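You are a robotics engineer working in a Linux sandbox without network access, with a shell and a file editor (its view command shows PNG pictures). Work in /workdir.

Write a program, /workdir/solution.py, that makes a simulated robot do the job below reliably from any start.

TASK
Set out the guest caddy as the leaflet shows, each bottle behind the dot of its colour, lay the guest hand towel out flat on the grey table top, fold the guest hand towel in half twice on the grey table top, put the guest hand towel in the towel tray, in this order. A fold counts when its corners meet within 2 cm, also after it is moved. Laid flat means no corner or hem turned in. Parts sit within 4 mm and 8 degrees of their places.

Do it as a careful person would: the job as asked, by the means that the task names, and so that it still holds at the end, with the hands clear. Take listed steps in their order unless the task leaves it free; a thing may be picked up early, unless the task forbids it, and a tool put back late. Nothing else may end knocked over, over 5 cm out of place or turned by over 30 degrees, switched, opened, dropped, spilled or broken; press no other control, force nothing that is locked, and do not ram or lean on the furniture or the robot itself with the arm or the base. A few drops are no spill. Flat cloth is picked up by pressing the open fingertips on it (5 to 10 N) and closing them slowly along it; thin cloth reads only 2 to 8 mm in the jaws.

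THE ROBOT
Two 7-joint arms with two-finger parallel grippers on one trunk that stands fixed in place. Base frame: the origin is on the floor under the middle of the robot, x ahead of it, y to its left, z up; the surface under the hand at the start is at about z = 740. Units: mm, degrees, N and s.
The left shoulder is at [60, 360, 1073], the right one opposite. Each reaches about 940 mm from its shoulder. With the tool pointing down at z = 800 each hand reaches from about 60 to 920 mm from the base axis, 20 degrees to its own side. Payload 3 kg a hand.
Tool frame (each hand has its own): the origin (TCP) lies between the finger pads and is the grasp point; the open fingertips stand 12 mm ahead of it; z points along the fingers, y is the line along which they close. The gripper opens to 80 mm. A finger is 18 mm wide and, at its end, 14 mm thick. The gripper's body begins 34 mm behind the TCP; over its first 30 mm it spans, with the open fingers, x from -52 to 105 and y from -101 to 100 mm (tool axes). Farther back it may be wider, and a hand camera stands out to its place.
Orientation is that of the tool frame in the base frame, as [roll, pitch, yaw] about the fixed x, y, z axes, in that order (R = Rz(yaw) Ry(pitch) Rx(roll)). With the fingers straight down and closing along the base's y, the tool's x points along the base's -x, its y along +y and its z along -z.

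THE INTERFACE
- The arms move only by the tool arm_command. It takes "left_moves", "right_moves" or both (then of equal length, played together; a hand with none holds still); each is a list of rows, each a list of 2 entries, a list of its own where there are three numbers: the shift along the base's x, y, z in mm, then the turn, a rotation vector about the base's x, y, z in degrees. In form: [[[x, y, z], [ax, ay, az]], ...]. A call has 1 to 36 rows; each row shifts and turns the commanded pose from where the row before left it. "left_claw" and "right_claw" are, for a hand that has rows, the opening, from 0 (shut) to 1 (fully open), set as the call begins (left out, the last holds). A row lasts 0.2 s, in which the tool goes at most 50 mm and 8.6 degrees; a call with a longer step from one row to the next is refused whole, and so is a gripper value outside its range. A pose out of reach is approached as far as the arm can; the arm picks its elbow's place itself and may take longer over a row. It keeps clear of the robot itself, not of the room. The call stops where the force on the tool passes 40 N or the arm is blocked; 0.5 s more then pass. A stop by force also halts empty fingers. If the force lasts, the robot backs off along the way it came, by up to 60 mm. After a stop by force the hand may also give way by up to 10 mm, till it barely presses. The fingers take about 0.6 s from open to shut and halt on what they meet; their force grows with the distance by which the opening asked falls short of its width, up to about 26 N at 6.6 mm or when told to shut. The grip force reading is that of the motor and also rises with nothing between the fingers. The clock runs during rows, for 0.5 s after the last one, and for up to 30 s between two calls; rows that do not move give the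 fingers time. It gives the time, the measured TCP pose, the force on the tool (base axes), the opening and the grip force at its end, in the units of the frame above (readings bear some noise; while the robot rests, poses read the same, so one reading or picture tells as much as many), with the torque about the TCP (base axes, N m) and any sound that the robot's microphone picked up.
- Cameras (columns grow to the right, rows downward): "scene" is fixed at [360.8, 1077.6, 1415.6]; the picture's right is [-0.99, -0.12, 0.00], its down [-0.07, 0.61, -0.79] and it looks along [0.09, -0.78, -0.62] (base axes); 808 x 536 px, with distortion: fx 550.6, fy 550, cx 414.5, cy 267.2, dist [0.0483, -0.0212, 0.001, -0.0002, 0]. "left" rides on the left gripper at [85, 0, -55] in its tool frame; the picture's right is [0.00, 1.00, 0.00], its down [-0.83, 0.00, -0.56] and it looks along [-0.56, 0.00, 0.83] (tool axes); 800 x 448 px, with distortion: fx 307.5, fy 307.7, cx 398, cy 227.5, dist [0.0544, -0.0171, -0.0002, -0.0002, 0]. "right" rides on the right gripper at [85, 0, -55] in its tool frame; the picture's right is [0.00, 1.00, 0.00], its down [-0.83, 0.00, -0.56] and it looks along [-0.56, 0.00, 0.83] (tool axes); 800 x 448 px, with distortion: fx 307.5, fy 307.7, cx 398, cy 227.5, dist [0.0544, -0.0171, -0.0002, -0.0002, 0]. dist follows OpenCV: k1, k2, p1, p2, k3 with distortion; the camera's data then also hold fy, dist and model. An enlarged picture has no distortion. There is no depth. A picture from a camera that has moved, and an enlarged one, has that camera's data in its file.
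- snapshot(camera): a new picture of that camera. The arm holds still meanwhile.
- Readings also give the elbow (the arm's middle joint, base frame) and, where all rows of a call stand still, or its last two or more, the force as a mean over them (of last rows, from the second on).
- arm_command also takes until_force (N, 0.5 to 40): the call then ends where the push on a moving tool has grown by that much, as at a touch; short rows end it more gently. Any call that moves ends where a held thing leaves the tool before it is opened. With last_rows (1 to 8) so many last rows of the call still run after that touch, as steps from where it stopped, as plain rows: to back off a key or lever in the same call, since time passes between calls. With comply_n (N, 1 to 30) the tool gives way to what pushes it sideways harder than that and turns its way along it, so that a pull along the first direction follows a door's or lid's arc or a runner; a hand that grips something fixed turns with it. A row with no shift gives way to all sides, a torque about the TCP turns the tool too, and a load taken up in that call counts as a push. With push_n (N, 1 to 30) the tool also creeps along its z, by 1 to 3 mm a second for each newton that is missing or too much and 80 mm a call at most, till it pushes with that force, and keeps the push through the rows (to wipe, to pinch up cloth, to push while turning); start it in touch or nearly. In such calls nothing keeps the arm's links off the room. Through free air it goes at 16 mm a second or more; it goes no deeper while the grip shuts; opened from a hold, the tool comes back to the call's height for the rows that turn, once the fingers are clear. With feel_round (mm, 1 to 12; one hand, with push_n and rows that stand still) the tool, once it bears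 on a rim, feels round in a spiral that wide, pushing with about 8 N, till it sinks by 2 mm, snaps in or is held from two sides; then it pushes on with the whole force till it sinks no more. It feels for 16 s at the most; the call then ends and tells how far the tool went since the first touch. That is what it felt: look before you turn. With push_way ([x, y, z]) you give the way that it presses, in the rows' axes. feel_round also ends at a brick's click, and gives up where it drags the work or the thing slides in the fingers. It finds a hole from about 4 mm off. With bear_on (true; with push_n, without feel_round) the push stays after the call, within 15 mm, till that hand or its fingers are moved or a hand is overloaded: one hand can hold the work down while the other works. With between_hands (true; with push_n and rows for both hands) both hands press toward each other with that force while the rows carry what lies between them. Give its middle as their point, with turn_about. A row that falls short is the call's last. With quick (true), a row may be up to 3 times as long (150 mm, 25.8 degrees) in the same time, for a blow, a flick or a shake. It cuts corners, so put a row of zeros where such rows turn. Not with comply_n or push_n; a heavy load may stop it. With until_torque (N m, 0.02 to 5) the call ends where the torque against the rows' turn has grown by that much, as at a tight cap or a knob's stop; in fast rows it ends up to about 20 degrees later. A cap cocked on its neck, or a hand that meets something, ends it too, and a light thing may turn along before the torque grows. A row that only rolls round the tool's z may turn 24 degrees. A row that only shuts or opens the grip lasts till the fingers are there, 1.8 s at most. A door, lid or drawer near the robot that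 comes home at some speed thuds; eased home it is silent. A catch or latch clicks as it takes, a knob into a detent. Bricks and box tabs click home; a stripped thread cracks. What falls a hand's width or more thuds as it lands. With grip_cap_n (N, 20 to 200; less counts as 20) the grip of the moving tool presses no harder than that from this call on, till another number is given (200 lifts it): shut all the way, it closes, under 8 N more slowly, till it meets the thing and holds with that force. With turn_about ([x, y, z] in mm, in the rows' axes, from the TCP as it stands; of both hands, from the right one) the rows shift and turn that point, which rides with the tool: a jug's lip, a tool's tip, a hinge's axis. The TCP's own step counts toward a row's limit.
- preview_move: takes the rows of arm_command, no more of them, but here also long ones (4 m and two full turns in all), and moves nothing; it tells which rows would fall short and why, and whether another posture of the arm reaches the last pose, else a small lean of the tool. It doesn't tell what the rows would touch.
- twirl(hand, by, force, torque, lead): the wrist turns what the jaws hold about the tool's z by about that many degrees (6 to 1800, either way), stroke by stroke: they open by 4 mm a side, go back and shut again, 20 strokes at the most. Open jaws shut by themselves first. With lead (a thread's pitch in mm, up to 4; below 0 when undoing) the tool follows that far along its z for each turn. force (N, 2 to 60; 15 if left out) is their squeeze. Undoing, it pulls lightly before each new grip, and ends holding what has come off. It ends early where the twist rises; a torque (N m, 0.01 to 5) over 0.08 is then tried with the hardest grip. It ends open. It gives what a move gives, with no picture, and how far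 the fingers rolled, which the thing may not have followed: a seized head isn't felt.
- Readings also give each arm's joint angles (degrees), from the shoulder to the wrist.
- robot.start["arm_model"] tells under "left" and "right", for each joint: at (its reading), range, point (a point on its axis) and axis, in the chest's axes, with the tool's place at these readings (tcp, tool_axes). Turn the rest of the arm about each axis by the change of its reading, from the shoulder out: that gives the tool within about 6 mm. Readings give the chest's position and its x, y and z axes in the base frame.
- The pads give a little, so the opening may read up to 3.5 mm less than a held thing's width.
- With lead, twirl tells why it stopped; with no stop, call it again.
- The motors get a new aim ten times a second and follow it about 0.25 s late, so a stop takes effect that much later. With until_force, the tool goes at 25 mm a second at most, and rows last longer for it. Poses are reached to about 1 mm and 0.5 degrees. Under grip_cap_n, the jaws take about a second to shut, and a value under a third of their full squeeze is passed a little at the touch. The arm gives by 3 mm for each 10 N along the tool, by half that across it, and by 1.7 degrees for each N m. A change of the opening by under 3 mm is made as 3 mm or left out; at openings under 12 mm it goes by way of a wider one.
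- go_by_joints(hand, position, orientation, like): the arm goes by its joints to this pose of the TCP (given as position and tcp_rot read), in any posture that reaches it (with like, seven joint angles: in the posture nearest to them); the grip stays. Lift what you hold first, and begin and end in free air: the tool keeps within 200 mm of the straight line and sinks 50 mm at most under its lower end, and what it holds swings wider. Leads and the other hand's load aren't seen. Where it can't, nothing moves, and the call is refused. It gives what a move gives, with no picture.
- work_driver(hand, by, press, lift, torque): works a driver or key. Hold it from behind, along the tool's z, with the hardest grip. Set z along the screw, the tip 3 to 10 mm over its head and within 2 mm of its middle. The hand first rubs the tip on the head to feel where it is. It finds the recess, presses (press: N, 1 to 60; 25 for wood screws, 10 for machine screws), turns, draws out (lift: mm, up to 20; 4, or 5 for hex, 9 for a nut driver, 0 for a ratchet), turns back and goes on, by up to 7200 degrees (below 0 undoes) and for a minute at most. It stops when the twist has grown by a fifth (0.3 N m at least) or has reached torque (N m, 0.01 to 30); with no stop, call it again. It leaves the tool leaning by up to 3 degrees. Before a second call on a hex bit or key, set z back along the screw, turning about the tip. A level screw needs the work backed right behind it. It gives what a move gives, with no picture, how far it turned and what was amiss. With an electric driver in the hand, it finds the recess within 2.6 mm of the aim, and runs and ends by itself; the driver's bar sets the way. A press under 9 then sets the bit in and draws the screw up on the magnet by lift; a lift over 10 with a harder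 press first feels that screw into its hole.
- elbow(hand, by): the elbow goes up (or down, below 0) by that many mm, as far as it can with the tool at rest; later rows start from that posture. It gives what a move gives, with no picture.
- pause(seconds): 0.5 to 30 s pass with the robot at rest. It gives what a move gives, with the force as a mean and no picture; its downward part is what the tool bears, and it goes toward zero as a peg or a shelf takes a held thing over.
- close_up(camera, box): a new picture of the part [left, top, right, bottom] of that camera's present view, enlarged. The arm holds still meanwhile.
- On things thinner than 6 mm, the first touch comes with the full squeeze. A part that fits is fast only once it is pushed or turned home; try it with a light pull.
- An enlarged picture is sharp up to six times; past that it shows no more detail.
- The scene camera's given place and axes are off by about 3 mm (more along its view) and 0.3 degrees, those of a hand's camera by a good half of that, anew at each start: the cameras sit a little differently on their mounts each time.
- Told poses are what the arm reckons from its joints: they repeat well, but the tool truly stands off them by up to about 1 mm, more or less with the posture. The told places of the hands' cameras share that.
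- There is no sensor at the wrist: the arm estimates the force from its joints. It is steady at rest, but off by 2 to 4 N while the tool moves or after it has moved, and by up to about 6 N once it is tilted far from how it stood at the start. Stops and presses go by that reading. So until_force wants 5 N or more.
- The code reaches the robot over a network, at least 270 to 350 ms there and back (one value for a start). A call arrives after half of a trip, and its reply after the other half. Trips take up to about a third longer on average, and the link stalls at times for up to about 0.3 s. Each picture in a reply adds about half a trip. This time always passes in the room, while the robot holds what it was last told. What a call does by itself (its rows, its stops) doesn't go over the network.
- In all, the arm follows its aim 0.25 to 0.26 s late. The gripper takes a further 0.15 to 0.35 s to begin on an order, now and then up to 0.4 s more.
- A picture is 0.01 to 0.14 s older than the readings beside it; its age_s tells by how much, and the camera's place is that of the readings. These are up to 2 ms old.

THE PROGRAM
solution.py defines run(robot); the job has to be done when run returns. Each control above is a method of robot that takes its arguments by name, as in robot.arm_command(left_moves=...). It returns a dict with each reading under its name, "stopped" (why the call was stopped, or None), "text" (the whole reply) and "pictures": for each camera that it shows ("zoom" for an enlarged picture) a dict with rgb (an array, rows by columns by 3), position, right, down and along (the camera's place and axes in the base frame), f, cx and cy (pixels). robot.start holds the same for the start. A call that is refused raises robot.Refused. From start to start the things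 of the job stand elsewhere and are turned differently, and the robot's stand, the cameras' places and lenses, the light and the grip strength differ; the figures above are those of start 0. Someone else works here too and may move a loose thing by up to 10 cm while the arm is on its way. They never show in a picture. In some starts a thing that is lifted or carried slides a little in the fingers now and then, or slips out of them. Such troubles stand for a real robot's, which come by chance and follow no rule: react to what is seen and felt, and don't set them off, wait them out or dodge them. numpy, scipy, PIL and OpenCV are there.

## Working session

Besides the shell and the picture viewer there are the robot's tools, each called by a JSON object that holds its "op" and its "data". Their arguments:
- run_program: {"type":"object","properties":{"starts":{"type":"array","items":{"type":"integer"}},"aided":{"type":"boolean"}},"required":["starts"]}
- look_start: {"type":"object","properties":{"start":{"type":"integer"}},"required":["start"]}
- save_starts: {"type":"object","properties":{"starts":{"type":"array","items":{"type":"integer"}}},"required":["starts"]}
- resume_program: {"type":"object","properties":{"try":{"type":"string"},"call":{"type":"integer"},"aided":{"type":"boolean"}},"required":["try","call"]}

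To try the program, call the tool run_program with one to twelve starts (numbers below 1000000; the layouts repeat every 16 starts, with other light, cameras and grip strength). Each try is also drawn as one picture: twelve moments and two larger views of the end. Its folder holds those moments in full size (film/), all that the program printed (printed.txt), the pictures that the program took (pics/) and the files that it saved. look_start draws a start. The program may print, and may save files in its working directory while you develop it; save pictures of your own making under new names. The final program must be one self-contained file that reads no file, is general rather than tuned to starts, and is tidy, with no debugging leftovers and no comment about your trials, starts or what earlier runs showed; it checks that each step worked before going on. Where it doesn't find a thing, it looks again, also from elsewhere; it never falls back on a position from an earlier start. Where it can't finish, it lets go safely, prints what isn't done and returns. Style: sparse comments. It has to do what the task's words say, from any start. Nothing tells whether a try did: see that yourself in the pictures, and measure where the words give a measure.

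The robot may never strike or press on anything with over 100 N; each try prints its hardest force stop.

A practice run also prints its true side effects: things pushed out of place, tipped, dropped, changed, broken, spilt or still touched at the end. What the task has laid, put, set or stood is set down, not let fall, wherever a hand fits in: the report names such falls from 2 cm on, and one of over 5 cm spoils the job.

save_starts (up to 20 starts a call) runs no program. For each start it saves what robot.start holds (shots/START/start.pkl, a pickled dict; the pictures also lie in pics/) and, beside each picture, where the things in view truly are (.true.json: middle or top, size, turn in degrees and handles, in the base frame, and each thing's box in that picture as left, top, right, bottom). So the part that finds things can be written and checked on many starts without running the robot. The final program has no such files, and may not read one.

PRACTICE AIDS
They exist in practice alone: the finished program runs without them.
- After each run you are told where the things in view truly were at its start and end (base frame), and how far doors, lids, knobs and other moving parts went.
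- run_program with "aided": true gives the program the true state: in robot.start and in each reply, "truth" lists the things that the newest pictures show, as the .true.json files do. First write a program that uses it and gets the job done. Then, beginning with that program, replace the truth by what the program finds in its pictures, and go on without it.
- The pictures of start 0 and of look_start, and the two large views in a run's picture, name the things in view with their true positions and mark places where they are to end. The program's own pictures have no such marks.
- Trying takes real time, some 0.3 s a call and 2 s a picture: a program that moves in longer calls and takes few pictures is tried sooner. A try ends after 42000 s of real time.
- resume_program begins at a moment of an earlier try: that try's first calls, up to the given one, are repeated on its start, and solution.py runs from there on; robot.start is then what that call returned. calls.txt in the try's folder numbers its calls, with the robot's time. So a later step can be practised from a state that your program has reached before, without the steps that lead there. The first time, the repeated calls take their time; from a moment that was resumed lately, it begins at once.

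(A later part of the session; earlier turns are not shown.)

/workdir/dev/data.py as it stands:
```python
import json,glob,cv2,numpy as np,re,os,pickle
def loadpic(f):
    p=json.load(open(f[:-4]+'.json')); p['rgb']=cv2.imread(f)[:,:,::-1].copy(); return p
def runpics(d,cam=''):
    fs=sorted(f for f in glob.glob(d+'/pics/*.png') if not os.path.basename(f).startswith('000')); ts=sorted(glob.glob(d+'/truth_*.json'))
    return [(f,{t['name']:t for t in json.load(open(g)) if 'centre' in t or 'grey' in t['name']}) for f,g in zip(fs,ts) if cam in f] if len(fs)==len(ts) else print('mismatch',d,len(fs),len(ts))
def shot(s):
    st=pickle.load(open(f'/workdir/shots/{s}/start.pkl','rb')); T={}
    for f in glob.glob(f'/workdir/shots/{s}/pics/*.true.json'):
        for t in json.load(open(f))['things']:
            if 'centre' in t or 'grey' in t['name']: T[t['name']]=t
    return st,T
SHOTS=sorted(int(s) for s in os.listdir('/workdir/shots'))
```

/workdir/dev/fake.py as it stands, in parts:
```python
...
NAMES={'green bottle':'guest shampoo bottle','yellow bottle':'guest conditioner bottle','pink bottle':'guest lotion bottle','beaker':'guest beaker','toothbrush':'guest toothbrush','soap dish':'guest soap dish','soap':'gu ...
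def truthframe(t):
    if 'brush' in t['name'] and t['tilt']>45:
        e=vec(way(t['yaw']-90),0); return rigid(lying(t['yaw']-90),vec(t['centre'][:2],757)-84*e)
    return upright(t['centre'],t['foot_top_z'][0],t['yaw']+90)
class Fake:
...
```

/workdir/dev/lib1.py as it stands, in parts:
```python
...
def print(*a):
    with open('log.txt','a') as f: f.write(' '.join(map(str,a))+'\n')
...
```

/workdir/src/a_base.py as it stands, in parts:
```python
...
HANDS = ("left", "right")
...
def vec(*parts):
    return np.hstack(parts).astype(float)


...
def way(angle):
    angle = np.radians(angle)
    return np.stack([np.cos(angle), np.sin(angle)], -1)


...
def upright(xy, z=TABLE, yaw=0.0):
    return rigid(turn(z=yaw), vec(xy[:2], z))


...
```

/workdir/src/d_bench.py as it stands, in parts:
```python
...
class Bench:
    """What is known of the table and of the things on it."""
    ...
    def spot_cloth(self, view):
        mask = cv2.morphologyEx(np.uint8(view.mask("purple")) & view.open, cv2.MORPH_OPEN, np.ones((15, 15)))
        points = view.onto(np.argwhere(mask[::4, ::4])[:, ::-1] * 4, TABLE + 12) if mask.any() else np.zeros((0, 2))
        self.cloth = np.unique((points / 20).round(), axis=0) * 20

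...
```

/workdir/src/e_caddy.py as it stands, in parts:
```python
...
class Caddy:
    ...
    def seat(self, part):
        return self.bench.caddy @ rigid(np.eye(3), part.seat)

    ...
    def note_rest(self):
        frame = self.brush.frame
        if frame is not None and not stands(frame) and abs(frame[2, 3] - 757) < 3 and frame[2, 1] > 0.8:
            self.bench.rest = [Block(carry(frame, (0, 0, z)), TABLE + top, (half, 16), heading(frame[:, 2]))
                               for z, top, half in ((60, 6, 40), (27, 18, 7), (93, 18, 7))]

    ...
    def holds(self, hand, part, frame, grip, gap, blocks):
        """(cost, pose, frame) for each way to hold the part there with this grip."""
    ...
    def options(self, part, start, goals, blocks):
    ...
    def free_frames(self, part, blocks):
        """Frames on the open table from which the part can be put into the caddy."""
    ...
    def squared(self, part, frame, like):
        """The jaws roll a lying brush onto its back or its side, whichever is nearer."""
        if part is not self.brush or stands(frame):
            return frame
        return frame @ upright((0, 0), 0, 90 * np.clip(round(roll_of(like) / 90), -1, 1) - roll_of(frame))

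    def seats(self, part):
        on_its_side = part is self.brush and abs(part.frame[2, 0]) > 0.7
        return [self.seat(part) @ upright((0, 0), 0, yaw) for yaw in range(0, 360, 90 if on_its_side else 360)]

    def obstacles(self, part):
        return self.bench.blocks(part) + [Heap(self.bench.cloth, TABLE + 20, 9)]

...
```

```bash
cd /workdir; sed -n '/^252 438.9/,/^440 828.6 see/p' runs/041_start205/log.txt | cut -c1-130; ls dev; sed -n 1,60p dev/fake.py
```

```text
252 438.9 plan toothbrush -> [Plan(14 right [379. -85. 755.  90.   0.  15.] [ 527. -353.  899.   90.    0.  -75.]) True]   
  STOP 274 498.1 stopped in row 9 (right hand): the force on the tool changed by as much as was asked; the commanded pose now lies
  STOP 275 499.4 stopped in row 2 (right hand): the force on the tool changed by as much as was asked; the commanded pose now lies
  STOP 282 509.4 stopped in row 10 (right hand): the force on the tool changed by as much as was asked; the commanded pose now lie
  STOP 283 510.9 stopped in row 2 (right hand): the force on the tool changed by as much as was asked; the commanded pose now lies
  STOP 286 514.9 stopped in row 3 (right hand): the force on the tool changed by as much as was asked; the commanded pose now lies
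  STOP 292 522.9 stopped in row 3 (right hand): the force on the tool changed by as much as was asked; the commanded pose now lies
  STOP 296 528.2 stopped in row 3 (right hand): the force on the tool changed by as much as was asked; the commanded pose now lies
  STOP 302 537.4 stopped in row 9 (right hand): the force on the tool changed by as much as was asked; the commanded pose now lies
  STOP 303 538.8 stopped in row 2 (right hand): the force on the tool changed by as much as was asked; the commanded pose now lies
  STOP 306 542.8 stopped in row 3 (right hand): the force on the tool changed by as much as was asked; the commanded pose now lies
  STOP 312 551.0 stopped in row 3 (right hand): the force on the tool changed by as much as was asked; the commanded pose now lies
  STOP 315 560.7 stopped in row 10 (right hand): the force on the tool changed by as much as was asked; the commanded pose now lie
318 566.4 put_in toothbrush -> True [0.79, 0.78, 0.0, 0.2, 0.39]  
323 573.6 plan toothbrush -> [Plan(14 right [379. -74. 755.  90.  -0.  15.] [ 527. -353.  899.   90.    0.  -75.]) True]   
  STOP 347 659.2 stopped in row 9 (right hand): the force on the tool changed by as much as was asked; the commanded pose now lies
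  STOP 348 660.6 stopped in row 2 (right hand): the force on the tool changed by as much as was asked; the commanded pose now lies
  STOP 355 670.9 stopped in row 9 (right hand): the force on the tool changed by as much as was asked; the commanded pose now lies
  STOP 356 672.2 stopped in row 2 (right hand): the force on the tool changed by as much as was asked; the commanded pose now lies
  STOP 359 677.5 stopped in row 9 (right hand): the force on the tool changed by as much as was asked; the commanded pose now lies
  STOP 360 679.0 stopped in row 2 (right hand): the force on the tool changed by as much as was asked; the commanded pose now lies
  STOP 363 683.1 stopped in row 3 (right hand): the force on the tool changed by as much as was asked; the commanded pose now lies
  STOP 369 692.3 stopped in row 9 (right hand): the force on the tool changed by as much as was asked; the commanded pose now lies
  STOP 370 693.7 stopped in row 2 (right hand): the force on the tool changed by as much as was asked; the commanded pose now lies
  STOP 373 697.9 stopped in row 3 (right hand): the force on the tool changed by as much as was asked; the commanded pose now lies
  STOP 379 705.7 stopped in row 3 (right hand): the force on the tool changed by as much as was asked; the commanded pose now lies
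  STOP 382 709.7 stopped in row 3 (right hand): the force on the tool changed by as much as was asked; the commanded pose now lies
388 724.7 put_in toothbrush -> True [0.45, 0.76, 0.78, 0.2, 0.28]  
393 731.8 plan toothbrush -> [Plan(14 right [379. -85. 755.  91.  -0.  15.] [ 527. -353.  899.   90.    0.  -75.]) True]   
  STOP 419 796.4 stopped in row 9 (right hand): the force on the tool changed by as much as was asked; the commanded pose now lies
  STOP 420 797.8 stopped in row 2 (right hand): the force on the tool changed by as much as was asked; the commanded pose now lies
  STOP 427 807.9 stopped in row 9 (right hand): the force on the tool changed by as much as was asked; the commanded pose now lies
  STOP 428 809.3 stopped in row 2 (right hand): the force on the tool changed by as much as was asked; the commanded pose now lies
  STOP 434 818.6 stopped in row 9 (right hand): the force on the tool changed by as much as was asked; the commanded pose now lies
  STOP 435 820.0 stopped in row 2 (right hand): the force on the tool changed by as much as was asked; the commanded pose now lies
440 828.6 see_brush_in_hole -> F[ 529.4 -364.   748. ][0.3 0.1 2.1] [0.61] true[1. 0.] z748.0 tilt0 yaw2 caddy[491.0, -260.0] est[
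a.png
a1.png
a2.png
b.png
c1.py
c2.py
c3.py
c4.py
cam.py
cv.py
data.py
dbg.py
e1.py
e2.py
e3.py
e4.py
e5.py
e6.py
e7.py
e8.py
e9.py
edge1.py
edge2.py
f1.py
f2.py
f3.py
f4.py
f5.py
f6.py
f7.py
f8.py
f9.py
fake.py
faketowel.py
g1.py
g10.py
g11.py
g2.py
g3.py
g4.py
g5.py
g6.py
g7.py
g8.py
g9.py
h1.py
hems0.py
iv.py
iv2.py
iv3.py
layouts.py
lays.py
lg.sh
lib0.py
lib1.py
lib2.py
lk.py
lt.sh
map.py
mk.sh
mont.py
o1.txt
o2.txt
over1.py
over2.py
p21.py
r0.py
r1.py
r2.py
replay.py
sig.py
sitemap.py
sites.py
snap.py
sp.py
t1.py
t10.py
t2.py
t3.py
t4.py
t5.py
t6.py
t7.py
t8.py
t9.py
tint1.py
top.py
tr.py
trayt.py
tv.py
tw.py
vw.py
vw2.py
vz.py
w0.py
w1.py
w2.py
w3.py
w4.py
w5.py
w5t.py
w6.py
w6t.py
w7.py
w7t.py
w8.py
w8t.py
w9.py
x0.py
x1.py
x2.py
x2t.py
x3.py
x4.py
x4t.py
x5.py
x5t.py
# kinematic stand-in: catches Python errors and shows the plans
import sys,copy; sys.path.insert(0,'/workdir/dev')
from data import *
for f in sorted(glob.glob('/workdir/src/*.py')): exec(compile(open(f).read(),f,'exec'))
np.set_printoptions(suppress=True,precision=0,linewidth=200)
from layouts import things
NAMES={'green bottle':'guest shampoo bottle','yellow bottle':'guest conditioner bottle','pink bottle':'guest lotion bottle','beaker':'guest beaker','toothbrush':'guest toothbrush','soap dish':'guest soap dish','soap':'guest soap'}
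def truthframe(t):
    if 'brush' in t['name'] and t['tilt']>45:
        e=vec(way(t['yaw']-90),0); return rigid(lying(t['yaw']-90),vec(t['centre'][:2],757)-84*e)
    return upright(t['centre'],t['foot_top_z'][0],t['yaw']+90)
class Fake:
    class Refused(Exception): pass
    def __init__(s,n):
        s.start=shot(n)[0]; s.now={k:v for k,v in s.start.items() if k!='pictures'}; s.T={}; s.t=0; s.F={}; s.held={}
        for k in range(n%16,48,16): s.T.update(things(k))
    def frame(s,h): return rigid(Rotation.from_euler('xyz',s.now[h+'_tcp_rot'],degrees=True).as_matrix(),s.now[h+'_position'])
    def arm_command(s,**k):
        s.now=dict(s.now,stopped=None)
        for h in HANDS:
            if h+'_moves' not in k: continue
            F=s.frame(h); assert 0<len(k[h+'_moves'])<=36; s.t+=1+.2*len(k[h+'_moves'])
            if h+'_claw' in k:
                assert 0<=k[h+'_claw']<=1; s.now[h+'_finger_gap']=80*k[h+'_claw']; s.held.pop(h,None)
                if k[h+'_claw']==0:
                    s.now[h+'_finger_gap']=11
                    for p in s.parts:
                        if p.name in s.F and p.block(s.F[p.name]).distance(F[None,:3,3])<22 and p is s.cur: s.held[h]=p,np.linalg.inv(F)@s.F[p.name]; s.now[h+'_finger_gap']=p.width
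            for d,r in k[h+'_moves']:
                assert norm(d)<=50 and norm(r)<=8.6,(d,r); F=rigid(turn(*r)@F[:3,:3],F[:3,3]+d)
            s.now[h+'_position']=F[:3,3].tolist(); s.now[h+'_tcp_rot']=Rotation.from_matrix(F[:3,:3]).as_euler('xyz',degrees=True).tolist()
            if h in s.held:
                G=F@s.held[h][1]; G[2,3]=max(G[2,3],745.7 if G[2,2]<.7 else 740); s.F[s.held[h][0].name]=G
        return s.now
    def go_by_joints(s,**k): return s.now
    def preview_move(s,**k): return {'text':'every row is in reach'}
    def snapshot(s,camera):
        p=dict(s.start['pictures'][camera]); F0=rigid(Rotation.from_euler('xyz',s.start[camera+'_tcp_rot'],degrees=True).as_matrix(),s.start[camera+'_position']); M=s.frame(camera)@np.linalg.inv(F0)
        p['position']=carry(M,p['position'])
        for a in('right','down','along'): p[a]=M[:3,:3]@p[a]
        return {'pictures':{camera:p}}
if __name__=='__main__':
  _fit,_search=fit,search
  for n in map(int,sys.argv[1:]):
    fit,search=_fit,_search
    R=Fake(n); b=Bench(R); R.parts=b.parts; T=R.T; R.F={p.name:truthframe(T[NAMES[p.name]]) for p in b.parts if NAMES[p.name] in T}
    for h in 'right','left': b.spot_cloth(b.eyes.first[h]); cl=b.cloth if h=='right' else np.vstack([cl,b.cloth])
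    b.cloth=cl; b.spot_cloth=lambda v:0
    def fit(shape,F,views,fr,about=None):
        for p in b.parts:
            if p.shape is shape: return R.F[p.name],.8
        return F,.8
    def search(shape,views,spots,z,rots,fr,least=0,tries=0):
        if shape is CADDY: return [(.8,1,upright(T['guest caddy']['centre']))]
        if shape is LEAFLET: t=T.get('caddy leaflet'); return [(.8,1,upright(vec(t['centre'][:2])-96.5*way(t['yaw']+90),740,t['yaw']+90))] if t else []
        if shape is TABLE_EDGE: return [(.8,1,upright((T['grey table top']['top'][0]-350,0)))]
        if shape is TRAY: t=T['towel tray']; return [(.8,1,upright(t['centre'],740,t['yaw']+90))]
        return [(.8,1,R.F[p.name]) for p in b.parts if p.shape is shape and p.name in R.F]
    Shape.matches=lambda *a:1; fit_brush=lambda v,f,a:(f,.5)
    c=Caddy(b); f=c.plan; [setattr(p,'seat',vec(36.5,y,8)) for p,y in zip(b.parts,(98,54,10))]
```

```bash
cd /workdir; cat src/c_things.py | sed -n 95,202p; cat /tmp/t41.py 2>/dev/null | head -40
```

```text
    layers = [(BRUSH.bodies[0], 1), (BRUSH_HEAD, 1), (BRUSH.bodies[2], 2)]

    def placed(angles):
        lean = turn(*angles[:2])
        return rigid(lean, about - lean @ about) @ frame @ upright((0, 0), 0, angles[2])

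    def misfit(angles):
        brush, canvas = placed(angles), np.zeros(merits[0].shape, np.uint8)
        for body, colour in layers[::1 if (view.eye - brush[:3, 3]) @ brush[:3, 1] > 2 else -1]:
            pixels = 2 * (view.pixels(carry(brush, body)) - low) + 0.5
            cv2.fillConvexPoly(canvas, cv2.convexHull(np.int32(16 * pixels)), colour, shift=4)
        return -merits[0][canvas == 1].sum() - merits[1][canvas == 2].sum(), np.count_nonzero(canvas)

    simplex = np.vstack([np.zeros(3), np.diag([2, 2, 20])])
    best = min((minimize(lambda angles: misfit(angles)[0], np.zeros(3), method="Nelder-Mead",
                         options={"initial_simplex": simplex + (0, 0, yaw), "maxfev": 70}) for yaw in range(0, 360, 45)),
               key=lambda result: result.fun)
    return placed(best.x), -best.fun / (misfit(best.x)[1] + 1)


def lying(yaw):
    """A thing's z axis along the table toward yaw, with its y axis up."""
    return turn(z=yaw + 90) @ turn(x=90)


def from_above(tips, pitch):
    """A grip with the lowest edge of the fingertips at this point of the thing."""
    rotation = turn(y=pitch) @ DOWNWARD
    return rigid(rotation, vec(tips) + (0, 0, 9 * abs(rotation[2, 0])) - FINGERTIP * rotation[:, 2])


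def along_brush(where, tilt, side, low, roll=0):
    """A grip from the side of the bristles, or so far round; a low one leaves room for the table under the brush."""
    rotation = turn(x=tilt - 90) @ turn(z=side) @ DOWNWARD
    reach = FINGERTIP * abs(rotation[1, 2]) + 9 * abs(rotation[1, 0])
    across = 6 * np.sign(roll) * (where > 140)
    return upright((0, 0), 0, roll) @ rigid(rotation, (across, reach - 4.7 if low else 1, where))


def end_on(height, pitch, yaw=0, back=0.0):
    rotation = turn(z=yaw) @ turn(y=pitch) @ DOWNWARD
    return rigid(rotation, vec(0, 0, height) - back * rotation[:, 2])


class Part:
    """A loose part. Grips are (cost, the tool's frame in the part's); turns about z leave it looking the same.
    Rests are the (height, rotations) in which it may be found. It goes to its seat, over a rim that much higher."""

    def __init__(self, name, shape, size, width, spread, grips, turns, rests, seat=None, rim=26.4):
        self.name, self.shape, self.width, self.spread, self.seat, self.rim = name, shape, width, spread, seat, rim
        self.half, self.radius, self.height = vec(size[:2]), size[2], size[3]
        self.grips, self.turns, self.rests, self.round = grips, turns, rests, len(turns) > 2
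        self.frame, self.home, self.strayed, self.dead_ends = None, False, False, []

    def middle(self):
        return carry(self.frame, (0, 0, self.height / 2))

    def bodies(self, frame=None):
        return [carry(self.frame if frame is None else frame, body) for body in self.shape.bodies]

    def outline(self):
        return np.vstack([*self.shape.bodies, lattice((0, 0), (0, 0), (0, self.height))])

    def block(self, frame):
        if stands(frame):
            return Block(frame[:3, 3], frame[2, 3] + self.height, self.half, heading(frame[:, 0]), self.radius)
        middle = carry(frame, (0, 0, self.height / 2))
        return Block(middle, middle[2] + self.radius, (self.height / 2 - self.radius, 0), heading(frame[:, 2]), self.radius)

    def freedoms(self, frame, span):
        if stands(frame):
            return on_table(span, 0 if self.round else 9)
        return on_table(span, 5) + [pivot(frame[:3, 2], 20)] * (not self.round)

    def leeway(self, frame):
        """The freedoms of a part that may rest on other things."""
        level = np.eye(3)[:2] if stands(frame) else [vec(left_of(unit(frame[:2, 2])), 0)]
        return self.freedoms(frame, 3) + [slide((0, 0, 1), 8)] + [pivot(axis, 12) for axis in level]


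def round_part(name, shape, radius, height, grip_height, seat=None):
    grips = [(0.4 * abs(pitch), end_on(grip_height + abs(pitch) / 5, pitch)) for pitch in range(-48, 49, 12)]
    grips += [(30 + rise, end_on(grip_height - 6 + rise, pitch, back=3)) for pitch in (-76, -67, 67, 76) for rise in (0, 20)]
    rests = [(TABLE, [np.eye(3)]), (TABLE + radius, [lying(a) for a in range(0, 360, 10)])]
    return Part(name, shape, (0, 0, radius, height), 2 * radius, 2 * radius + 22, grips, range(0, 360, 15), rests, seat)


def make_parts():
    """In the leaflet's order."""
    flat = [(TABLE, [turn(z=a) for a in range(0, 180, 12)])]
    pitches = (0, -10, 10, -20, 20, -30, 30)
    by_head = [(0.5 * abs(tilt - 15) + 8 * low, along_brush(151, tilt, 90, low, roll))
               for tilt in (0, 5, 10, 15, 20, 25) for low in (False, True) for roll in (0, -90, 90)]
    by_handle = [(60 + abs(tilt) / 2, along_brush(62, tilt, side, True, roll))
                 for tilt in (0, -15, 15, -30, 30) for side in (90, -90) for roll in (0, -90, 90)]
    by_top = [(0.4 * abs(pitch), end_on(156, pitch, side)) for pitch in (0, -15, 15, -30, 30) for side in (90, -90)]
    brush_rests = [(z, [lying(a) for a in range(0, 360, 5)]) for z in (TABLE + 5.7, 757)]
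    return [round_part(colour + " bottle", bottle_shape(colour), 15, 92, 64) for colour in BOTTLE_COLOURS] + [
        round_part("beaker", BEAKER, 26, 85, 70, vec(BEAKER_HOLE, CADDY_FLOOR)),
        Part("toothbrush", BRUSH, (0, 0, 6, 168), 10.5, 30, by_head + by_handle + by_top, [0], brush_rests,
             vec(BRUSH_HOLE, CADDY_FLOOR)),
        Part("soap dish", DISH, (19, 36, 6, 16), 3.6, 20, [(0.8 * abs(p), from_above((0, 40.1, 8), p)) for p in pitches],
             [0, 180], flat, vec(DISH_SEAT, CADDY_FLOOR), 6),
        Part("soap", SOAP, (14, 29, 4, 22), 66, 80,
             [(0.8 * abs(p) + 60 * rise, from_above((0, 0, 10 + 4.5 * rise), p)) for p in pitches for rise in (0, 1)],
             [0, 180], flat, vec(DISH_SEAT, CADDY_FLOOR + 7), 9)]


exec(open('/workdir/dev/snap.py').read())
import time
class B: pass
def mk(T,edge):
    b=Bench.__new__(Bench); b.parts=make_parts(); b.arms=b.eyes=None; b.leaflet=b.tray=None; b.rest=[]; b.cloth=np.zeros((0,2)); b.edge=edge
    c=T['guest caddy']; b.caddy=upright(c['centre'],TABLE,c['yaw']+90); return Caddy(b)
for a,b in ((138,140),(162,164),(333,335),(357,359),(378,380),(394,396),(442,444)):
    v1,_,T=picat('034',158,a); v2,_,T2=picat('034',158,b); T={**T,**T2}
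    C=mk(T,238); p=C.brush; p.strayed=True; t0=time.process_time(); C.recover(p,[v1,v2])
    print(a,p.frame is not None and (I(p.middle()),p.frame[:3,2].round(2).tolist(),round(p.frame[2,1],2)),T['guest toothbrush']['centre'],round(time.process_time()-t0),I(v1.eye),I(v2.eye))
for run,s,a,b,edge in (('031',143,115,117,338),):
    v1,_,T=picat(run,s,a); v2,_,T2=picat(run,s,b); T={**T,**T2}
    C=mk(T,edge); p=C.brush; p.strayed=True; t0=time.process_time(); C.recover(p,[v1,v2])
    print(a,p.frame is not None and (I(p.middle()),p.frame[:3,2].round(2).tolist(),round(p.frame[2,1],2)),T['guest toothbrush'],round(time.process_time()-t0),I(v1.eye),I(v2.eye))
```

```bash
cd /workdir; cat > /tmp/t60.py <<'E'
import sys; sys.argv=['x']; __name__='x'
exec(open('/workdir/dev/fake.py').read())
import time
def setup(n,caddy=None,yaw=0,upto=4):
    R=Fake(n); b=Bench(R); R.parts=b.parts; T=R.T
    b.edge=T['grey table top']['top'][0]-350
    b.caddy=upright(T['guest caddy']['centre'] if caddy is None else caddy,740,yaw)
    t=T.get('caddy leaflet'); b.leaflet=t and upright(vec(t['centre'][:2])-96.5*way(t['yaw']+90),740,t['yaw']+90)
    t=T['towel tray']; b.tray=upright(t['centre'],740,t['yaw']+90)
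    c=Caddy(b); [setattr(p,'seat',vec(36.5,y,8)) for p,y in zip(b.parts,(98,54,10))]
    for k,p in enumerate(b.parts):
        p.frame=c.seat(p) if k<upto or upto>4 and k>4 else truthframe(T[NAMES[p.name]]); p.home=k<upto
    cl=[]
    for h in 'right','left': b.spot_cloth(b.eyes.first[h]); cl.append(b.cloth)
    b.cloth=np.vstack(cl); c.note_rest(); b.park=lambda h:0
    return c,b,T
if len(sys.argv)==1:
  c,b,T=setup(15,(692,-319),-7,5); p=c.brush; p.frame=truthframe(T['guest toothbrush']); c.note_rest()
  bl=c.obstacles(p); start=c.squared(p,p.frame,p.frame)
  print('direct',len(c.options(p,start,c.seats(p),bl)))
  for hand in HANDS:
    for extra,grip in p.grips:
        pk=c.holds(hand,p,start,grip,p.spread,bl); pl=[h for g in c.seats(p) for h in c.holds(hand,p,g,grip,p.width+9,bl)]
        if pk or pl: print(hand,round(extra),grip[:3,3].round(),[(round(x[0]),x[1].round()) for x in pk],[(round(x[0]),x[1].round()) for x in pl])
  print(len(c.free_frames(p,bl)))
E
python /tmp/t60.py | cut -c1-200
```

```text
direct 0
left 60 [ 0.  7. 62.] [(43, array([ 394., -321.,  764., -112.,    0.,   -0.]))] []
left 68 [ 0.  9. 62.] [(14, array([ 394., -321.,  766., -112.,   -6.,  -14.]))] []
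left 75 [ 0. 10. 62.] [(11, array([ 394., -321.,  767., -112.,  -11.,  -28.]))] []
right 5 [ -1.   6. 151.] [] [(18, array([ 716., -419.,  899.,  173.,   84.,  -10.]))]
right 13 [ -8.   6. 151.] [] [(18, array([ 709., -418.,  899.,  173.,   84.,  -10.]))]
right 2 [ -1.   6. 151.] [] [(18, array([ 716., -419.,  899.,  173.,   79.,  -10.]))]
right 10 [ -9.   6. 151.] [] [(18, array([ 708., -418.,  899.,  173.,   79.,  -10.]))]
right 0 [ -1.   6. 151.] [] [(18, array([ 716., -419.,  899.,  173.,   74.,   -9.]))]
right 8 [ -9.   6. 151.] [] [(18, array([ 707., -418.,  899.,  173.,   74.,   -9.]))]
right 2 [ -1.   6. 151.] [] [(17, array([ 716., -419.,  899.,  173.,   69.,   -9.]))]
right 10 [-10.   6. 151.] [] [(17, array([ 707., -418.,  899.,  173.,   69.,   -9.]))]
right 5 [ -1.   6. 151.] [] [(17, array([ 716., -419.,  899.,  173.,   65.,   -8.]))]
right 13 [-10.   6. 151.] [] [(17, array([ 707., -418.,  899.,  173.,   65.,   -8.]))]
right 60 [ 0.  7. 62.] [(19, array([ 394., -321.,  764.,   68.,    0.,   -0.]))] []
right 68 [ 0.  9. 62.] [(10, array([ 394., -321.,  766.,   68.,   -6.,  -14.]))] []
right 68 [ 0.  9. 62.] [(38, array([ 394., -321.,  766.,   68.,    6.,   14.]))] []
right 68 [-9.  0. 62.] [] [(31, array([ 707., -424.,  810.,  173.,   74.,   -9.]))]
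right 75 [ 0. 10. 62.] [(11, array([ 394., -321.,  767.,   68.,  -11.,  -28.]))] []
right 75 [ 0. 10. 62.] [(72, array([ 394., -321.,  767.,   68.,   11.,   28.]))] []
right 75 [-10.   0.  62.] [] [(65, array([ 706., -423.,  810.,  173.,   60.,   -7.]))]
right 0 [  0.   0. 156.] [] [(0, array([ 716., -425.,  904.,   83.,    0.,    0.]))]
right 0 [  0.   0. 156.] [] [(16, array([ 716., -425.,  904.,  -97.,    0.,    0.]))]
right 6 [  0.   0. 156.] [] [(1, array([ 716., -425.,  904.,   83.,    2.,   15.]))]
right 6 [  0.   0. 156.] [] [(17, array([ 716., -425.,  904.,  -97.,   -2.,  -15.]))]
right 6 [  0.   0. 156.] [] [(1, array([ 716., -425.,  904.,   83.,   -2.,  -15.]))]
right 6 [  0.   0. 156.] [] [(17, array([ 716., -425.,  904.,  -97.,    2.,   15.]))]
right 12 [  0.   0. 156.] [] [(8, array([ 716., -425.,  904.,   83.,    4.,   30.]))]
right 12 [  0.   0. 156.] [] [(23, array([ 716., -425.,  904.,  -97.,   -4.,  -30.]))]
right 12 [  0.   0. 156.] [] [(8, array([ 716., -425.,  904.,   83.,   -4.,  -30.]))]
right 12 [  0.   0. 156.] [] [(23, array([ 716., -425.,  904.,  -97.,    4.,   30.]))]
0
```

```bash
cd /workdir; tl(){ sed -n '/choose_site/,$p' runs/041_start$1/log.txt | grep -v "STOP.*force on the tool\|see_brush\|draw_taut\|scatter" | cut -c1-175; }; for s in 192 197 200; do echo "== $s"; tl $s; done
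```

```text
== 192
248 488.2 choose_site -> None  [369.8 277.2] [569.8 237.2] 1 edge 286 cpu3
252 504.7 look a0.29 [186, 179, 191, 233] [[486, 194, 743], [562, 259, 743], [553, 345, 743], [307, 329, 744]] 0.29 809.0
   hems 23:4.5 3-:6.4 -3:6.6 3-:6.7
  PREVIEW 253 right hand would fall short: row 10, 11, 12, 13 (row 10: the arm would meet the other arm; short by 80.0 mm and 3.0 degrees; another posture of the arm reaches t
  PREVIEW 255 right hand would fall short: row 10, 11, 12, 13 (row 10: the arm would meet the other arm; short by 87.0 mm and 3.0 degrees; another posture of the arm reaches t
  PREVIEW 256 right hand would fall short: row 10, 11, 12, 13 (row 10: the arm would meet the other arm; short by 25.0 mm and 1.0 degrees; another posture of the arm reaches t
  PREVIEW 257 right hand would fall short: row 10, 11, 12, 13 (row 10: the arm would meet the other arm; short by 25.0 mm and 1.0 degrees; another posture of the arm reaches t
263 529.5 pleat -> True  [7.2] [[440, 274, 763, 0, 0, 0]] 
267 538.4 drag -> True   
269 541.1 look a0.36 False [[597, 91, 743], [662, 169, 743], [636, 264, 743], [381, 181, 752]] 0.35 808.0
   hems 23:4.0 3-:6.1 23:6.2 -3:6.8
279 567.7 pinch -> True  L1/1 d34 gap[4.5, 4.8] [([6.4, 4.2], 4), ([3.9, 1.5], 7)] pitch[18, 0] at[[616, 253], [400, 186]] 
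   lay sure
288 602.3 look a0.98 [410, 289, 408, 296] [[748, 117, 743], [773, 410, 743], [366, 424, 743], [344, 141, 750]] 0.99 750.0
299 626.4 pinch -> True  L1/1 d34 gap[4.0, 4.8] [([4.8, 2.8], 4), ([4.2, 1.9], 6)] pitch[6, 0] at[[376, 408], [358, 157]] 
305  sight 25 [[1, 0], [-1, 1]] jaw [[[15, -1, 5]], [[15, 0, 11]]] [3.2, 4.5]
310  gauge l 2 ([-39, -33], [7, -3]) truth low..top [[5, -6, 3], [-28, 2, 39]]
311  gauge r 2 ([-38, -28], [1, 0]) truth low..top [[0, 0, 3], [-55, -19, 18]]
311 643.6 ERR1 0 [-33, 10, 36] [-54, 21, 15]
315 656.5 look a0.49 [195, 300, 206, 304] [[557, 90, 743], [576, 380, 743], [543, 390, 779], [503, 111, 758]] 0.5 779.0
   hems --:3.8 0-:5.8 --:5.8 01:6.2
324 679.5 pinch -> True  L2/1 d48 gap[5.0, 5.8] [([9.4, 10.2], 7), ([9.6, 10.2], 4)] pitch[0, 6] at[[537, 118], [555, 362]] 
   lay sure
334 713.7 look a0.98 [409, 291, 409, 296] [[737, 109, 743], [773, 401, 743], [367, 439, 744], [331, 153, 746]] 0.99 748.0
345 738.1 pinch -> True  L1/1 d34 gap[4.5, 4.5] [([4.7, 2.5], 4), ([4.3, 2.0], 5)] pitch[6, 0] at[[376, 422], [346, 166]] 
351  sight 25 [[2, -1], [-1, 1]] jaw [[[11, 0, -1]], [[13, 1, 11]]] [4.2, 4.5]
356  gauge l 2 ([-30, -2], [5, 0]) truth low..top [[4, -4, 3], [-47, 7, 33]]
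357  gauge r 2 ([-39, -28], [5, 0]) truth low..top [[4, -1, 3], [-58, -20, 17]]
357 755.9 ERR1 0 [-50, 13, 30] [-61, 22, 14]
360 767.3 look a0.50 [196, 299, 208, 304] [[560, 91, 743], [574, 383, 743], [524, 396, 773], [499, 113, 757]] 0.51 773.0
   hems --:3.7 01:4.5 0-:5.7 --:6.1
371 793.5 pinch -> False  L2/1 d48 gap[4.2, 0.0] [([10.6, 10.8], 6), ([10.7, 11.1], 5)] pitch[0, 6] at[[539, 118], [553, 362]] 
374 803.7 look a0.50 [191, 301, 206, 300] [[530, 90, 743], [552, 384, 743], [494, 396, 767], [468, 113, 760]] 0.51 767.0
   hems --:3.6 01:4.9 --:5.8 --:6.4
385 833.3 pinch -> False  L2/1 d48 gap[4.5, 0.0] [([9.7, 11.7], 8), ([10.6, 12.7], 5)] pitch[0, 6] at[[511, 118], [530, 363]] 
388 843.5 look a0.49 [191, 299, 205, 298] [[504, 91, 743], [529, 385, 743], [471, 397, 766], [450, 112, 761]] 0.49 766.0
   hems --:2.8 01:4.7 --:5.6 --:5.9
394 860.7 pleat -> True  [9.5] [[487, 344, 763, 0, 0, 0]] 
400 881.9 shake_out -> None   
402 885.4 look a0.34 [323, 182, 415, 46] [[750, 439, 749], [716, 299, 743], [459, 217, 785], [512, 266, 742]] 0.34 788.0
   hems --:7.7 --:8.3 --:8.4 --:9.3
412 911.1 pinch -> True  L1/1 d34 gap[5.2, 9.8] [([4.3, 1.8], 6), ([6.9, 4.4], 7)] pitch[0, 12] at[[597, 374], [421, 208]] 
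   lay short
414 920.6 crosswise_site -> [389.8 327.2]   
422 948.1 look a0.59 False [[515, 574, 749], [663, 351, 744], [452, 206, 787], [509, 313, 743]] 0.57 787.0
   hems 10:4.3 10:6.2 -1:6.2 -1:6.2
428 967.3 pleat -> True  [6.8] [[529, 428, 756, -90, 0, 0]] 
432 977.0 drag -> True   
434 981.5 look a0.48 [226, 272, 293, 208] [[668, 342, 743], [640, 152, 744], [445, 140, 770], [495, 232, 743]] 0.48 788.0
   hems -1:6.8 0-:7.0 21:7.7 -0:7.7
444 1008.4 pinch -> True  L1/1 d34 gap[3.5, 4.2] [([3.9, 1.6], 5), ([7.2, 5.1], 5)] pitch[0, 24] at[[418, 135], [624, 161]] 
   lay short
446 1022.8 crosswise_site -> [389.8 327.2]   
450 1036.9 GIVEUP time
456 1052.2 look_over -> None [0.59, 0.53, 0.55, 0.6, 0.68]  
456 1052.2 set_out -> []   
456 1052.2 DONE {'caddy': [], 'towel': ['its corners meeting within 2 cm']}
== 197
199 360.7 choose_site -> None  [ 419.2 -228.8] [ 619.2 -228.8] -1 edge 383 cpu4
201 370.7 look a0.32 [189, 194, 200, 241] [[618, -229, 743], [684, -155, 743], [655, -58, 743], [412, -122, 750]] 0.31 812.0
   hems 23:5.1 23:7.0 3-:7.0 3-:7.1
209 400.5 pleat -> True  [10.0] [[546, -153, 764, -180, 0, 0]] 
214 409.4 drag -> True   
217 420.7 look a0.33 [199, 155, 244, 239] [[672, -295, 743], [739, -220, 743], [717, -125, 743], [472, -184, 752]] 0.32 810.0
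   hems 23:5.4 3-:6.6 -3:6.9 3-:7.0
  PREVIEW 218 left hand would fall short: row 8, 9, 10, 11 (row 8: the arm would meet the other arm; short by 51.0 mm and 2.0 degrees; another posture of the arm reaches the l
  PREVIEW 220 left hand would fall short: row 6 (row 6: the arm would meet the other arm; short by 67.0 mm and 3.0 degrees; another posture of the arm reaches the last pose)
right hand would fall short: row 6 (row 6: the arm would meet the other arm; short by 22.0 mm and 0.
  PREVIEW 221 left hand would fall short: row 6 (row 6: the arm would meet the other arm; short by 48.0 mm and 2.0 degrees; another posture of the arm reaches the last pose)
right hand would fall short: row 6 (row 6: the arm would meet the other arm; short by 12.0 mm and 0.
  PREVIEW 222 left hand would fall short: row 6 (row 6: the arm would meet the other arm; short by 48.0 mm and 2.0 degrees; another posture of the arm reaches the last pose)
right hand would fall short: row 6 (row 6: the arm would meet the other arm; short by 12.0 mm and 0.
231 448.4 pinch -> True  L1/1 d34 gap[4.6, 5.4] [([5.4, 3.1], 5), ([7.2, 5.3], 4)] pitch[-12, 24] at[[689, -134], [487, -183]] 
   lay sure
241 489.8 look a0.97 [397, 292, 413, 296] [[805, -383, 743], [798, -87, 743], [405, -93, 743], [394, -375, 743]] 0.97 759.0
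252 512.3 pinch -> True  L1/1 d34 gap[4.7, 5.0] [([4.1, 1.8], 5), ([4.1, 1.8], 5)] pitch[0, 0] at[[416, -108], [405, -361]] 
258  sight 25 [[-1, 0], [1, 0]] jaw [[[16, -1, 12]], [[14, 2, 13]]] [4.6, 4.7]
263  gauge l 2 ([21, -23], [8, 0]) truth low..top [[-2, -2, 3], [23, -25, 8]]
264  gauge r 2 ([-9, 17], [2, 16]) truth low..top [[2, -4, 3], [-9, 15, 16]]
264 531.4 ERR1 0 [-10, 19, 13] [25, 22, 5]
267 543.6 look a0.53 [210, 301, 218, 303] [[612, -382, 743], [601, -90, 743], [626, -112, 748], [602, -401, 756]] 0.54 759.0
   hems --:3.9 32:5.8 --:6.0 3-:6.0
276 565.0 pinch -> True  L2/1 d48 gap[4.4, 5.0] [([8.9, 9.5], 1), ([9.4, 9.9], 2)] pitch[0, 6] at[[591, -375], [606, -129]] 
   lay sure
285 597.6 look a0.98 [410, 290, 414, 297] [[821, -373, 743], [800, -77, 743], [394, -90, 747], [409, -375, 743]] 1.0 751.0
296 620.0 pinch -> True  L1/1 d34 gap[3.4, 4.3] [([4.2, 1.8], 5), ([4.8, 2.5], 2)] pitch[0, 6] at[[406, -105], [419, -362]] 
302  sight 25 [[-1, 0], [1, 0]] jaw [[[20, 0, -1]], [[10, 1, 11]]] [3.4, 4.2]
307  gauge l 2 ([22, -41], [8, -4]) truth low..top [[5, -7, 3], [25, -35, 9]]
308  gauge r 2 ([-20, 17], [-2, 13]) truth low..top [[-5, 0, 3], [-16, 12, 16]]
308 637.6 ERR1 0 [-11, 12, 13] [21, 27, 6]
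311 649.3 look a0.51 [205, 301, 208, 304] [[619, -394, 743], [618, -101, 743], [639, -128, 749], [608, -406, 756]] 0.52 768.0
   hems --:4.3 --:6.3 --:6.4 32:7.3
320 670.4 pinch -> True  L2/1 d48 gap[3.7, 5.0] [([8.5, 9.1], 2), ([9.1, 9.5], 1)] pitch[0, 6] at[[597, -383], [618, -137]] 
   lay sure
331 704.4 look a0.98 [411, 288, 416, 298] [[839, -339, 743], [786, -45, 743], [382, -107, 743], [425, -386, 743]] 0.99 748.0
342 727.2 pinch -> True  L1/1 d34 gap[4.6, 4.3] [([4.1, 1.9], 5), ([4.3, 1.9], 3)] pitch[0, 6] at[[396, -119], [434, -372]] 
348  sight 25 [[-2, 0], [1, 1]] jaw [[[13, -1, 13]], [[14, 1, 11]]] [4.6, 3.4]
353  gauge l 2 ([-15, -33], [3, -3]) truth low..top [[2, -5, 3], [-55, -25, 11]]
354  gauge r 2 ([-50, 15], [2, -2]) truth low..top [[3, -4, 3]]
354 744.3 ERR1 0 [-97, 23, 9] [-55, 25, 8]
357 755.5 look a0.48 [208, 292, 178, 307] [[629, -375, 743], [600, -85, 743], [545, -110, 751], [532, -398, 752]] 0.49 764.0
   hems 01:3.3 --:3.8 0-:5.9 --:6.0
366 776.9 pinch -> True  L1/1 d34 gap[5.0, 3.2] [([5.8, 3.3], 6), ([6.6, 4.2], 8)] pitch[0, 6] at[[613, -358], [588, -104]] 
   lay sure
378 812.0 look a0.41 [190, 258, 174, 301] [[419, -363, 747], [447, -81, 770], [393, -106, 743], [598, -155, 762]] 0.4 778.0
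   hems -0:4.8 -0:6.4 0-:7.0 -0:7.0
384 829.3 pleat -> True  [4.2] [[474, -231, 761, 0, 0, 0]] 
387 836.9 drag -> True   
389 839.5 look a0.39 False [[454, -245, 745], [541, 14, 768], [495, 8, 743], [672, -90, 760]] 0.38 782.0
   hems -0:5.4 3-:6.0 -0:6.7 0-:7.1
398 861.1 pinch -> True  L1/1 d34 gap[5.4, 3.8] [([6.9, 4.2], 11), ([6.4, 4.0], 3)] pitch[0, 18] at[[472, -26], [468, -231]] 
   lay sure
401 874.6 crosswise_site -> [ 439.2 -178.8]   
408 899.8 look a0.40 [228, 405, 205, 224] [[456, -375, 750], [568, -225, 743], [468, 38, 743], [639, -77, 755]] 0.4 780.0
   hems -3:6.8 2-:7.0 3-:7.1 -2:7.1
417 921.6 pinch -> True  L1/1 d34 gap[5.5, 2.8] [([10.6, 7.8], 21), ([5.2, 2.7], 4)] pitch[12, 6] at[[562, -295], [623, -83]] 
   lay short
427 954.8 look a0.32 [151, 399, 47, 431] [[445, -469, 754], [529, -240, 777], [560, -50, 743], [543, -91, 759]] 0.33 799.0
   hems --:6.2 --:6.7 --:6.8 --:7.0
437 979.8 pinch -> True  L1/1 d34 gap[5.3, 8.4] [([6.4, 3.7], 9), ([12.3, 9.2], 27)] pitch[0, 12] at[[463, -95], [461, -322]] 
   lay short
440 993.0 crosswise_site -> [ 439.2 -178.8]   
445 1009.9 GIVEUP time
450 1025.2 look_over -> None [0.51, 0.58, 0.66, 0.6, 0.61]  
450 1025.2 set_out -> []   
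450 1025.2 DONE {'caddy': [], 'towel': ['its corners meeting within 2 cm']}
== 200
260 460.6 choose_site -> None  [349.3   6. ] [549.3   6. ] 1 edge 337 cpu6
264 479.7 look a0.30 [236, 182, 179, 207] [[567, 83, 743], [632, 150, 743], [606, 247, 773], [369, 194, 744]] 0.28 815.0
   hems -3:4.4 -3:6.4 23:7.1 3-:7.1
270 495.0 pleat -> True  [10.5] [[502, 164, 762, 0, 1, 0]] 
273 503.2 drag -> True   
275 506.0 look a0.33 False [[628, -40, 743], [665, 43, 743], [643, 109, 743], [406, 36, 750]] 0.32 807.0
   hems 23:5.3 3-:6.7 3-:6.8 23:6.8
285 532.5 pinch -> True  L1/1 d34 gap[3.9, 5.1] [([3.9, 1.9], 5), ([7.1, 4.8], 4)] pitch[0, 24] at[[619, 101], [420, 39]] 
   lay sure
294 564.7 look a0.96 [414, 295, 392, 296] [[737, -142, 743], [745, 153, 743], [332, 146, 751], [348, -126, 743]] 0.97 764.0
   hems 01:4.0 12:4.8 23:5.1 -2:5.3
303 587.4 pinch -> True  L1/1 d34 gap[5.1, 4.7] [([3.8, 1.6], 4), ([3.7, 1.5], 4)] pitch[0, 0] at[[724, 139], [350, 134]] 
   lay sure
305 599.5 crosswise_site -> [369.3  56. ]   
312 622.2 look a0.86 [301, 396, 256, 418] [[659, 248, 778], [379, 251, 743], [387, -139, 750], [602, -140, 746]] 0.84 785.0
   hems 2-:5.6 --:5.9 -1:6.4 -1:6.4
  PREVIEW 313 left hand would fall short: row 7, 8, 9, 10 (row 7: the arm would meet the other arm; short by 86.0 mm and 2.0 degrees; another posture of the arm reaches the la
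  PREVIEW 316 left hand would fall short: row 6 (row 6: the arm would meet the other arm; short by 69.0 mm and 2.0 degrees; another posture of the arm reaches the last pose)
325 653.9 pinch -> True  L1/1 d34 gap[4.3, 4.3] [([7.3, 5.0], 4), ([6.0, 3.6], 8)] pitch[24, 0] at[[402, -127], [621, -135]] 
   lay sure
339 691.1 look a0.99 [413, 293, 416, 300] [[739, 161, 744], [731, -136, 748], [319, -120, 737], [328, 167, 738]] 0.99 751.0
350 712.4 pinch -> True  L1/1 d34 gap[5.1, 5.1] [([4.2, 1.9], 4), ([3.9, 1.6], 7)] pitch[0, 0] at[[339, 150], [331, -107]] 
356  sight 25 [[0, 0], [-1, 1]] jaw [[[16, -1, 11]], [[17, 2, 13]]] [5.1, 4.7]
361  gauge l 2 ([-6, 9], [2, 10]) truth low..top [[0, -4, 4], [-4, 11, 15]]
362  gauge r 2 ([-26, -14], [-11, 4]) truth low..top [[-14, 2, 8], [-29, -11, 12]]
362 729.3 ERR1 0 [-4, 15, 11] [-15, 13, 4]
365 739.0 look a0.51 [191, 314, 210, 303] [[544, 162, 744], [527, -133, 748], [512, -120, 752], [540, 177, 755]] 0.51 772.0
   hems --:3.5 13:4.5 --:5.8 -3:6.0
374 759.7 pinch -> True  L2/1 d48 gap[4.7, 3.5] [([8.0, 8.6], 2), ([7.8, 8.2], 4)] pitch[0, 0] at[[511, -107], [522, 151]] 
   lay sure
385 795.6 look a1.01 [414, 294, 418, 299] [[736, 167, 745], [735, -131, 746], [323, -130, 743], [321, 160, 733]] 1.0 747.0
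396 818.8 pinch -> True  L1/1 d34 gap[2.7, 3.9] [([3.4, 1.2], 7), ([4.2, 1.6], 6)] pitch[0, 0] at[[334, 146], [333, -114]] 
402  sight 25 [[0, 0], [-1, 0]] jaw [[[-13, -20, 36]], [[9, -1, -4]]] [2.7, 3.1]
407  gauge l 2 ([-32, 10], [2, 0]) truth low..top [[-1, -1, 5], [-68, 9, 21]]
408  gauge r 2 ([-49, -18], [-1, 1]) truth low..top [[-3, -2, 6], [-36, -22, 40]]
408 836.8 ERR1 0 [-67, 11, 16] [-32, 21, 34]
412 849.5 look a0.50 [184, 300, 207, 307] [[549, 173, 745], [542, -123, 746], [510, -102, 780], [482, 184, 761]] 0.49 780.0
   hems --:3.5 10:4.1 --:5.8 1-:6.1
421 869.8 pinch -> True  L2/1 d48 gap[3.1, 3.1] [([8.0, 8.4], 2), ([10.6, 10.9], 4)] pitch[0, 6] at[[525, -97], [526, 149]] 
   lay sure
433 904.4 look a0.97 [388, 293, 415, 298] [[710, 196, 747], [732, -100, 746], [319, -121, 738], [321, 166, 706]] 0.98 748.0
   hems 10:2.7 32:4.9 21:5.3 -0:5.6
442 926.4 pinch -> True  L1/1 d34 gap[4.7, 4.3] [([3.9, 1.3], 4), ([5.2, 3.0], 3)] pitch[0, 12] at[[690, 180], [447, 163]] 
   lay sure
451 962.3 look a0.74 [274, 325, 309, 288] [[366, 132, 746], [630, 133, 746], [620, -164, 743], [426, -124, 743]] 0.74 773.0
   hems 10:4.1 0-:5.7 0-:5.8 -1:6.0
460 983.6 pinch -> True  L1/1 d34 gap[4.7, 9.8] [([5.2, 2.8], 4), ([4.4, 2.2], 3)] pitch[12, 6] at[[616, 118], [381, 116]] 
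   lay short
466 1005.3 GIVEUP time
471 1018.8 look_over -> None [0.52, 0.55, 0.59, 0.69, 0.69]  
471 1018.8 set_out -> []   
471 1018.8 DONE {'caddy': [], 'towel': ['its corners meeting within 2 cm']}
```

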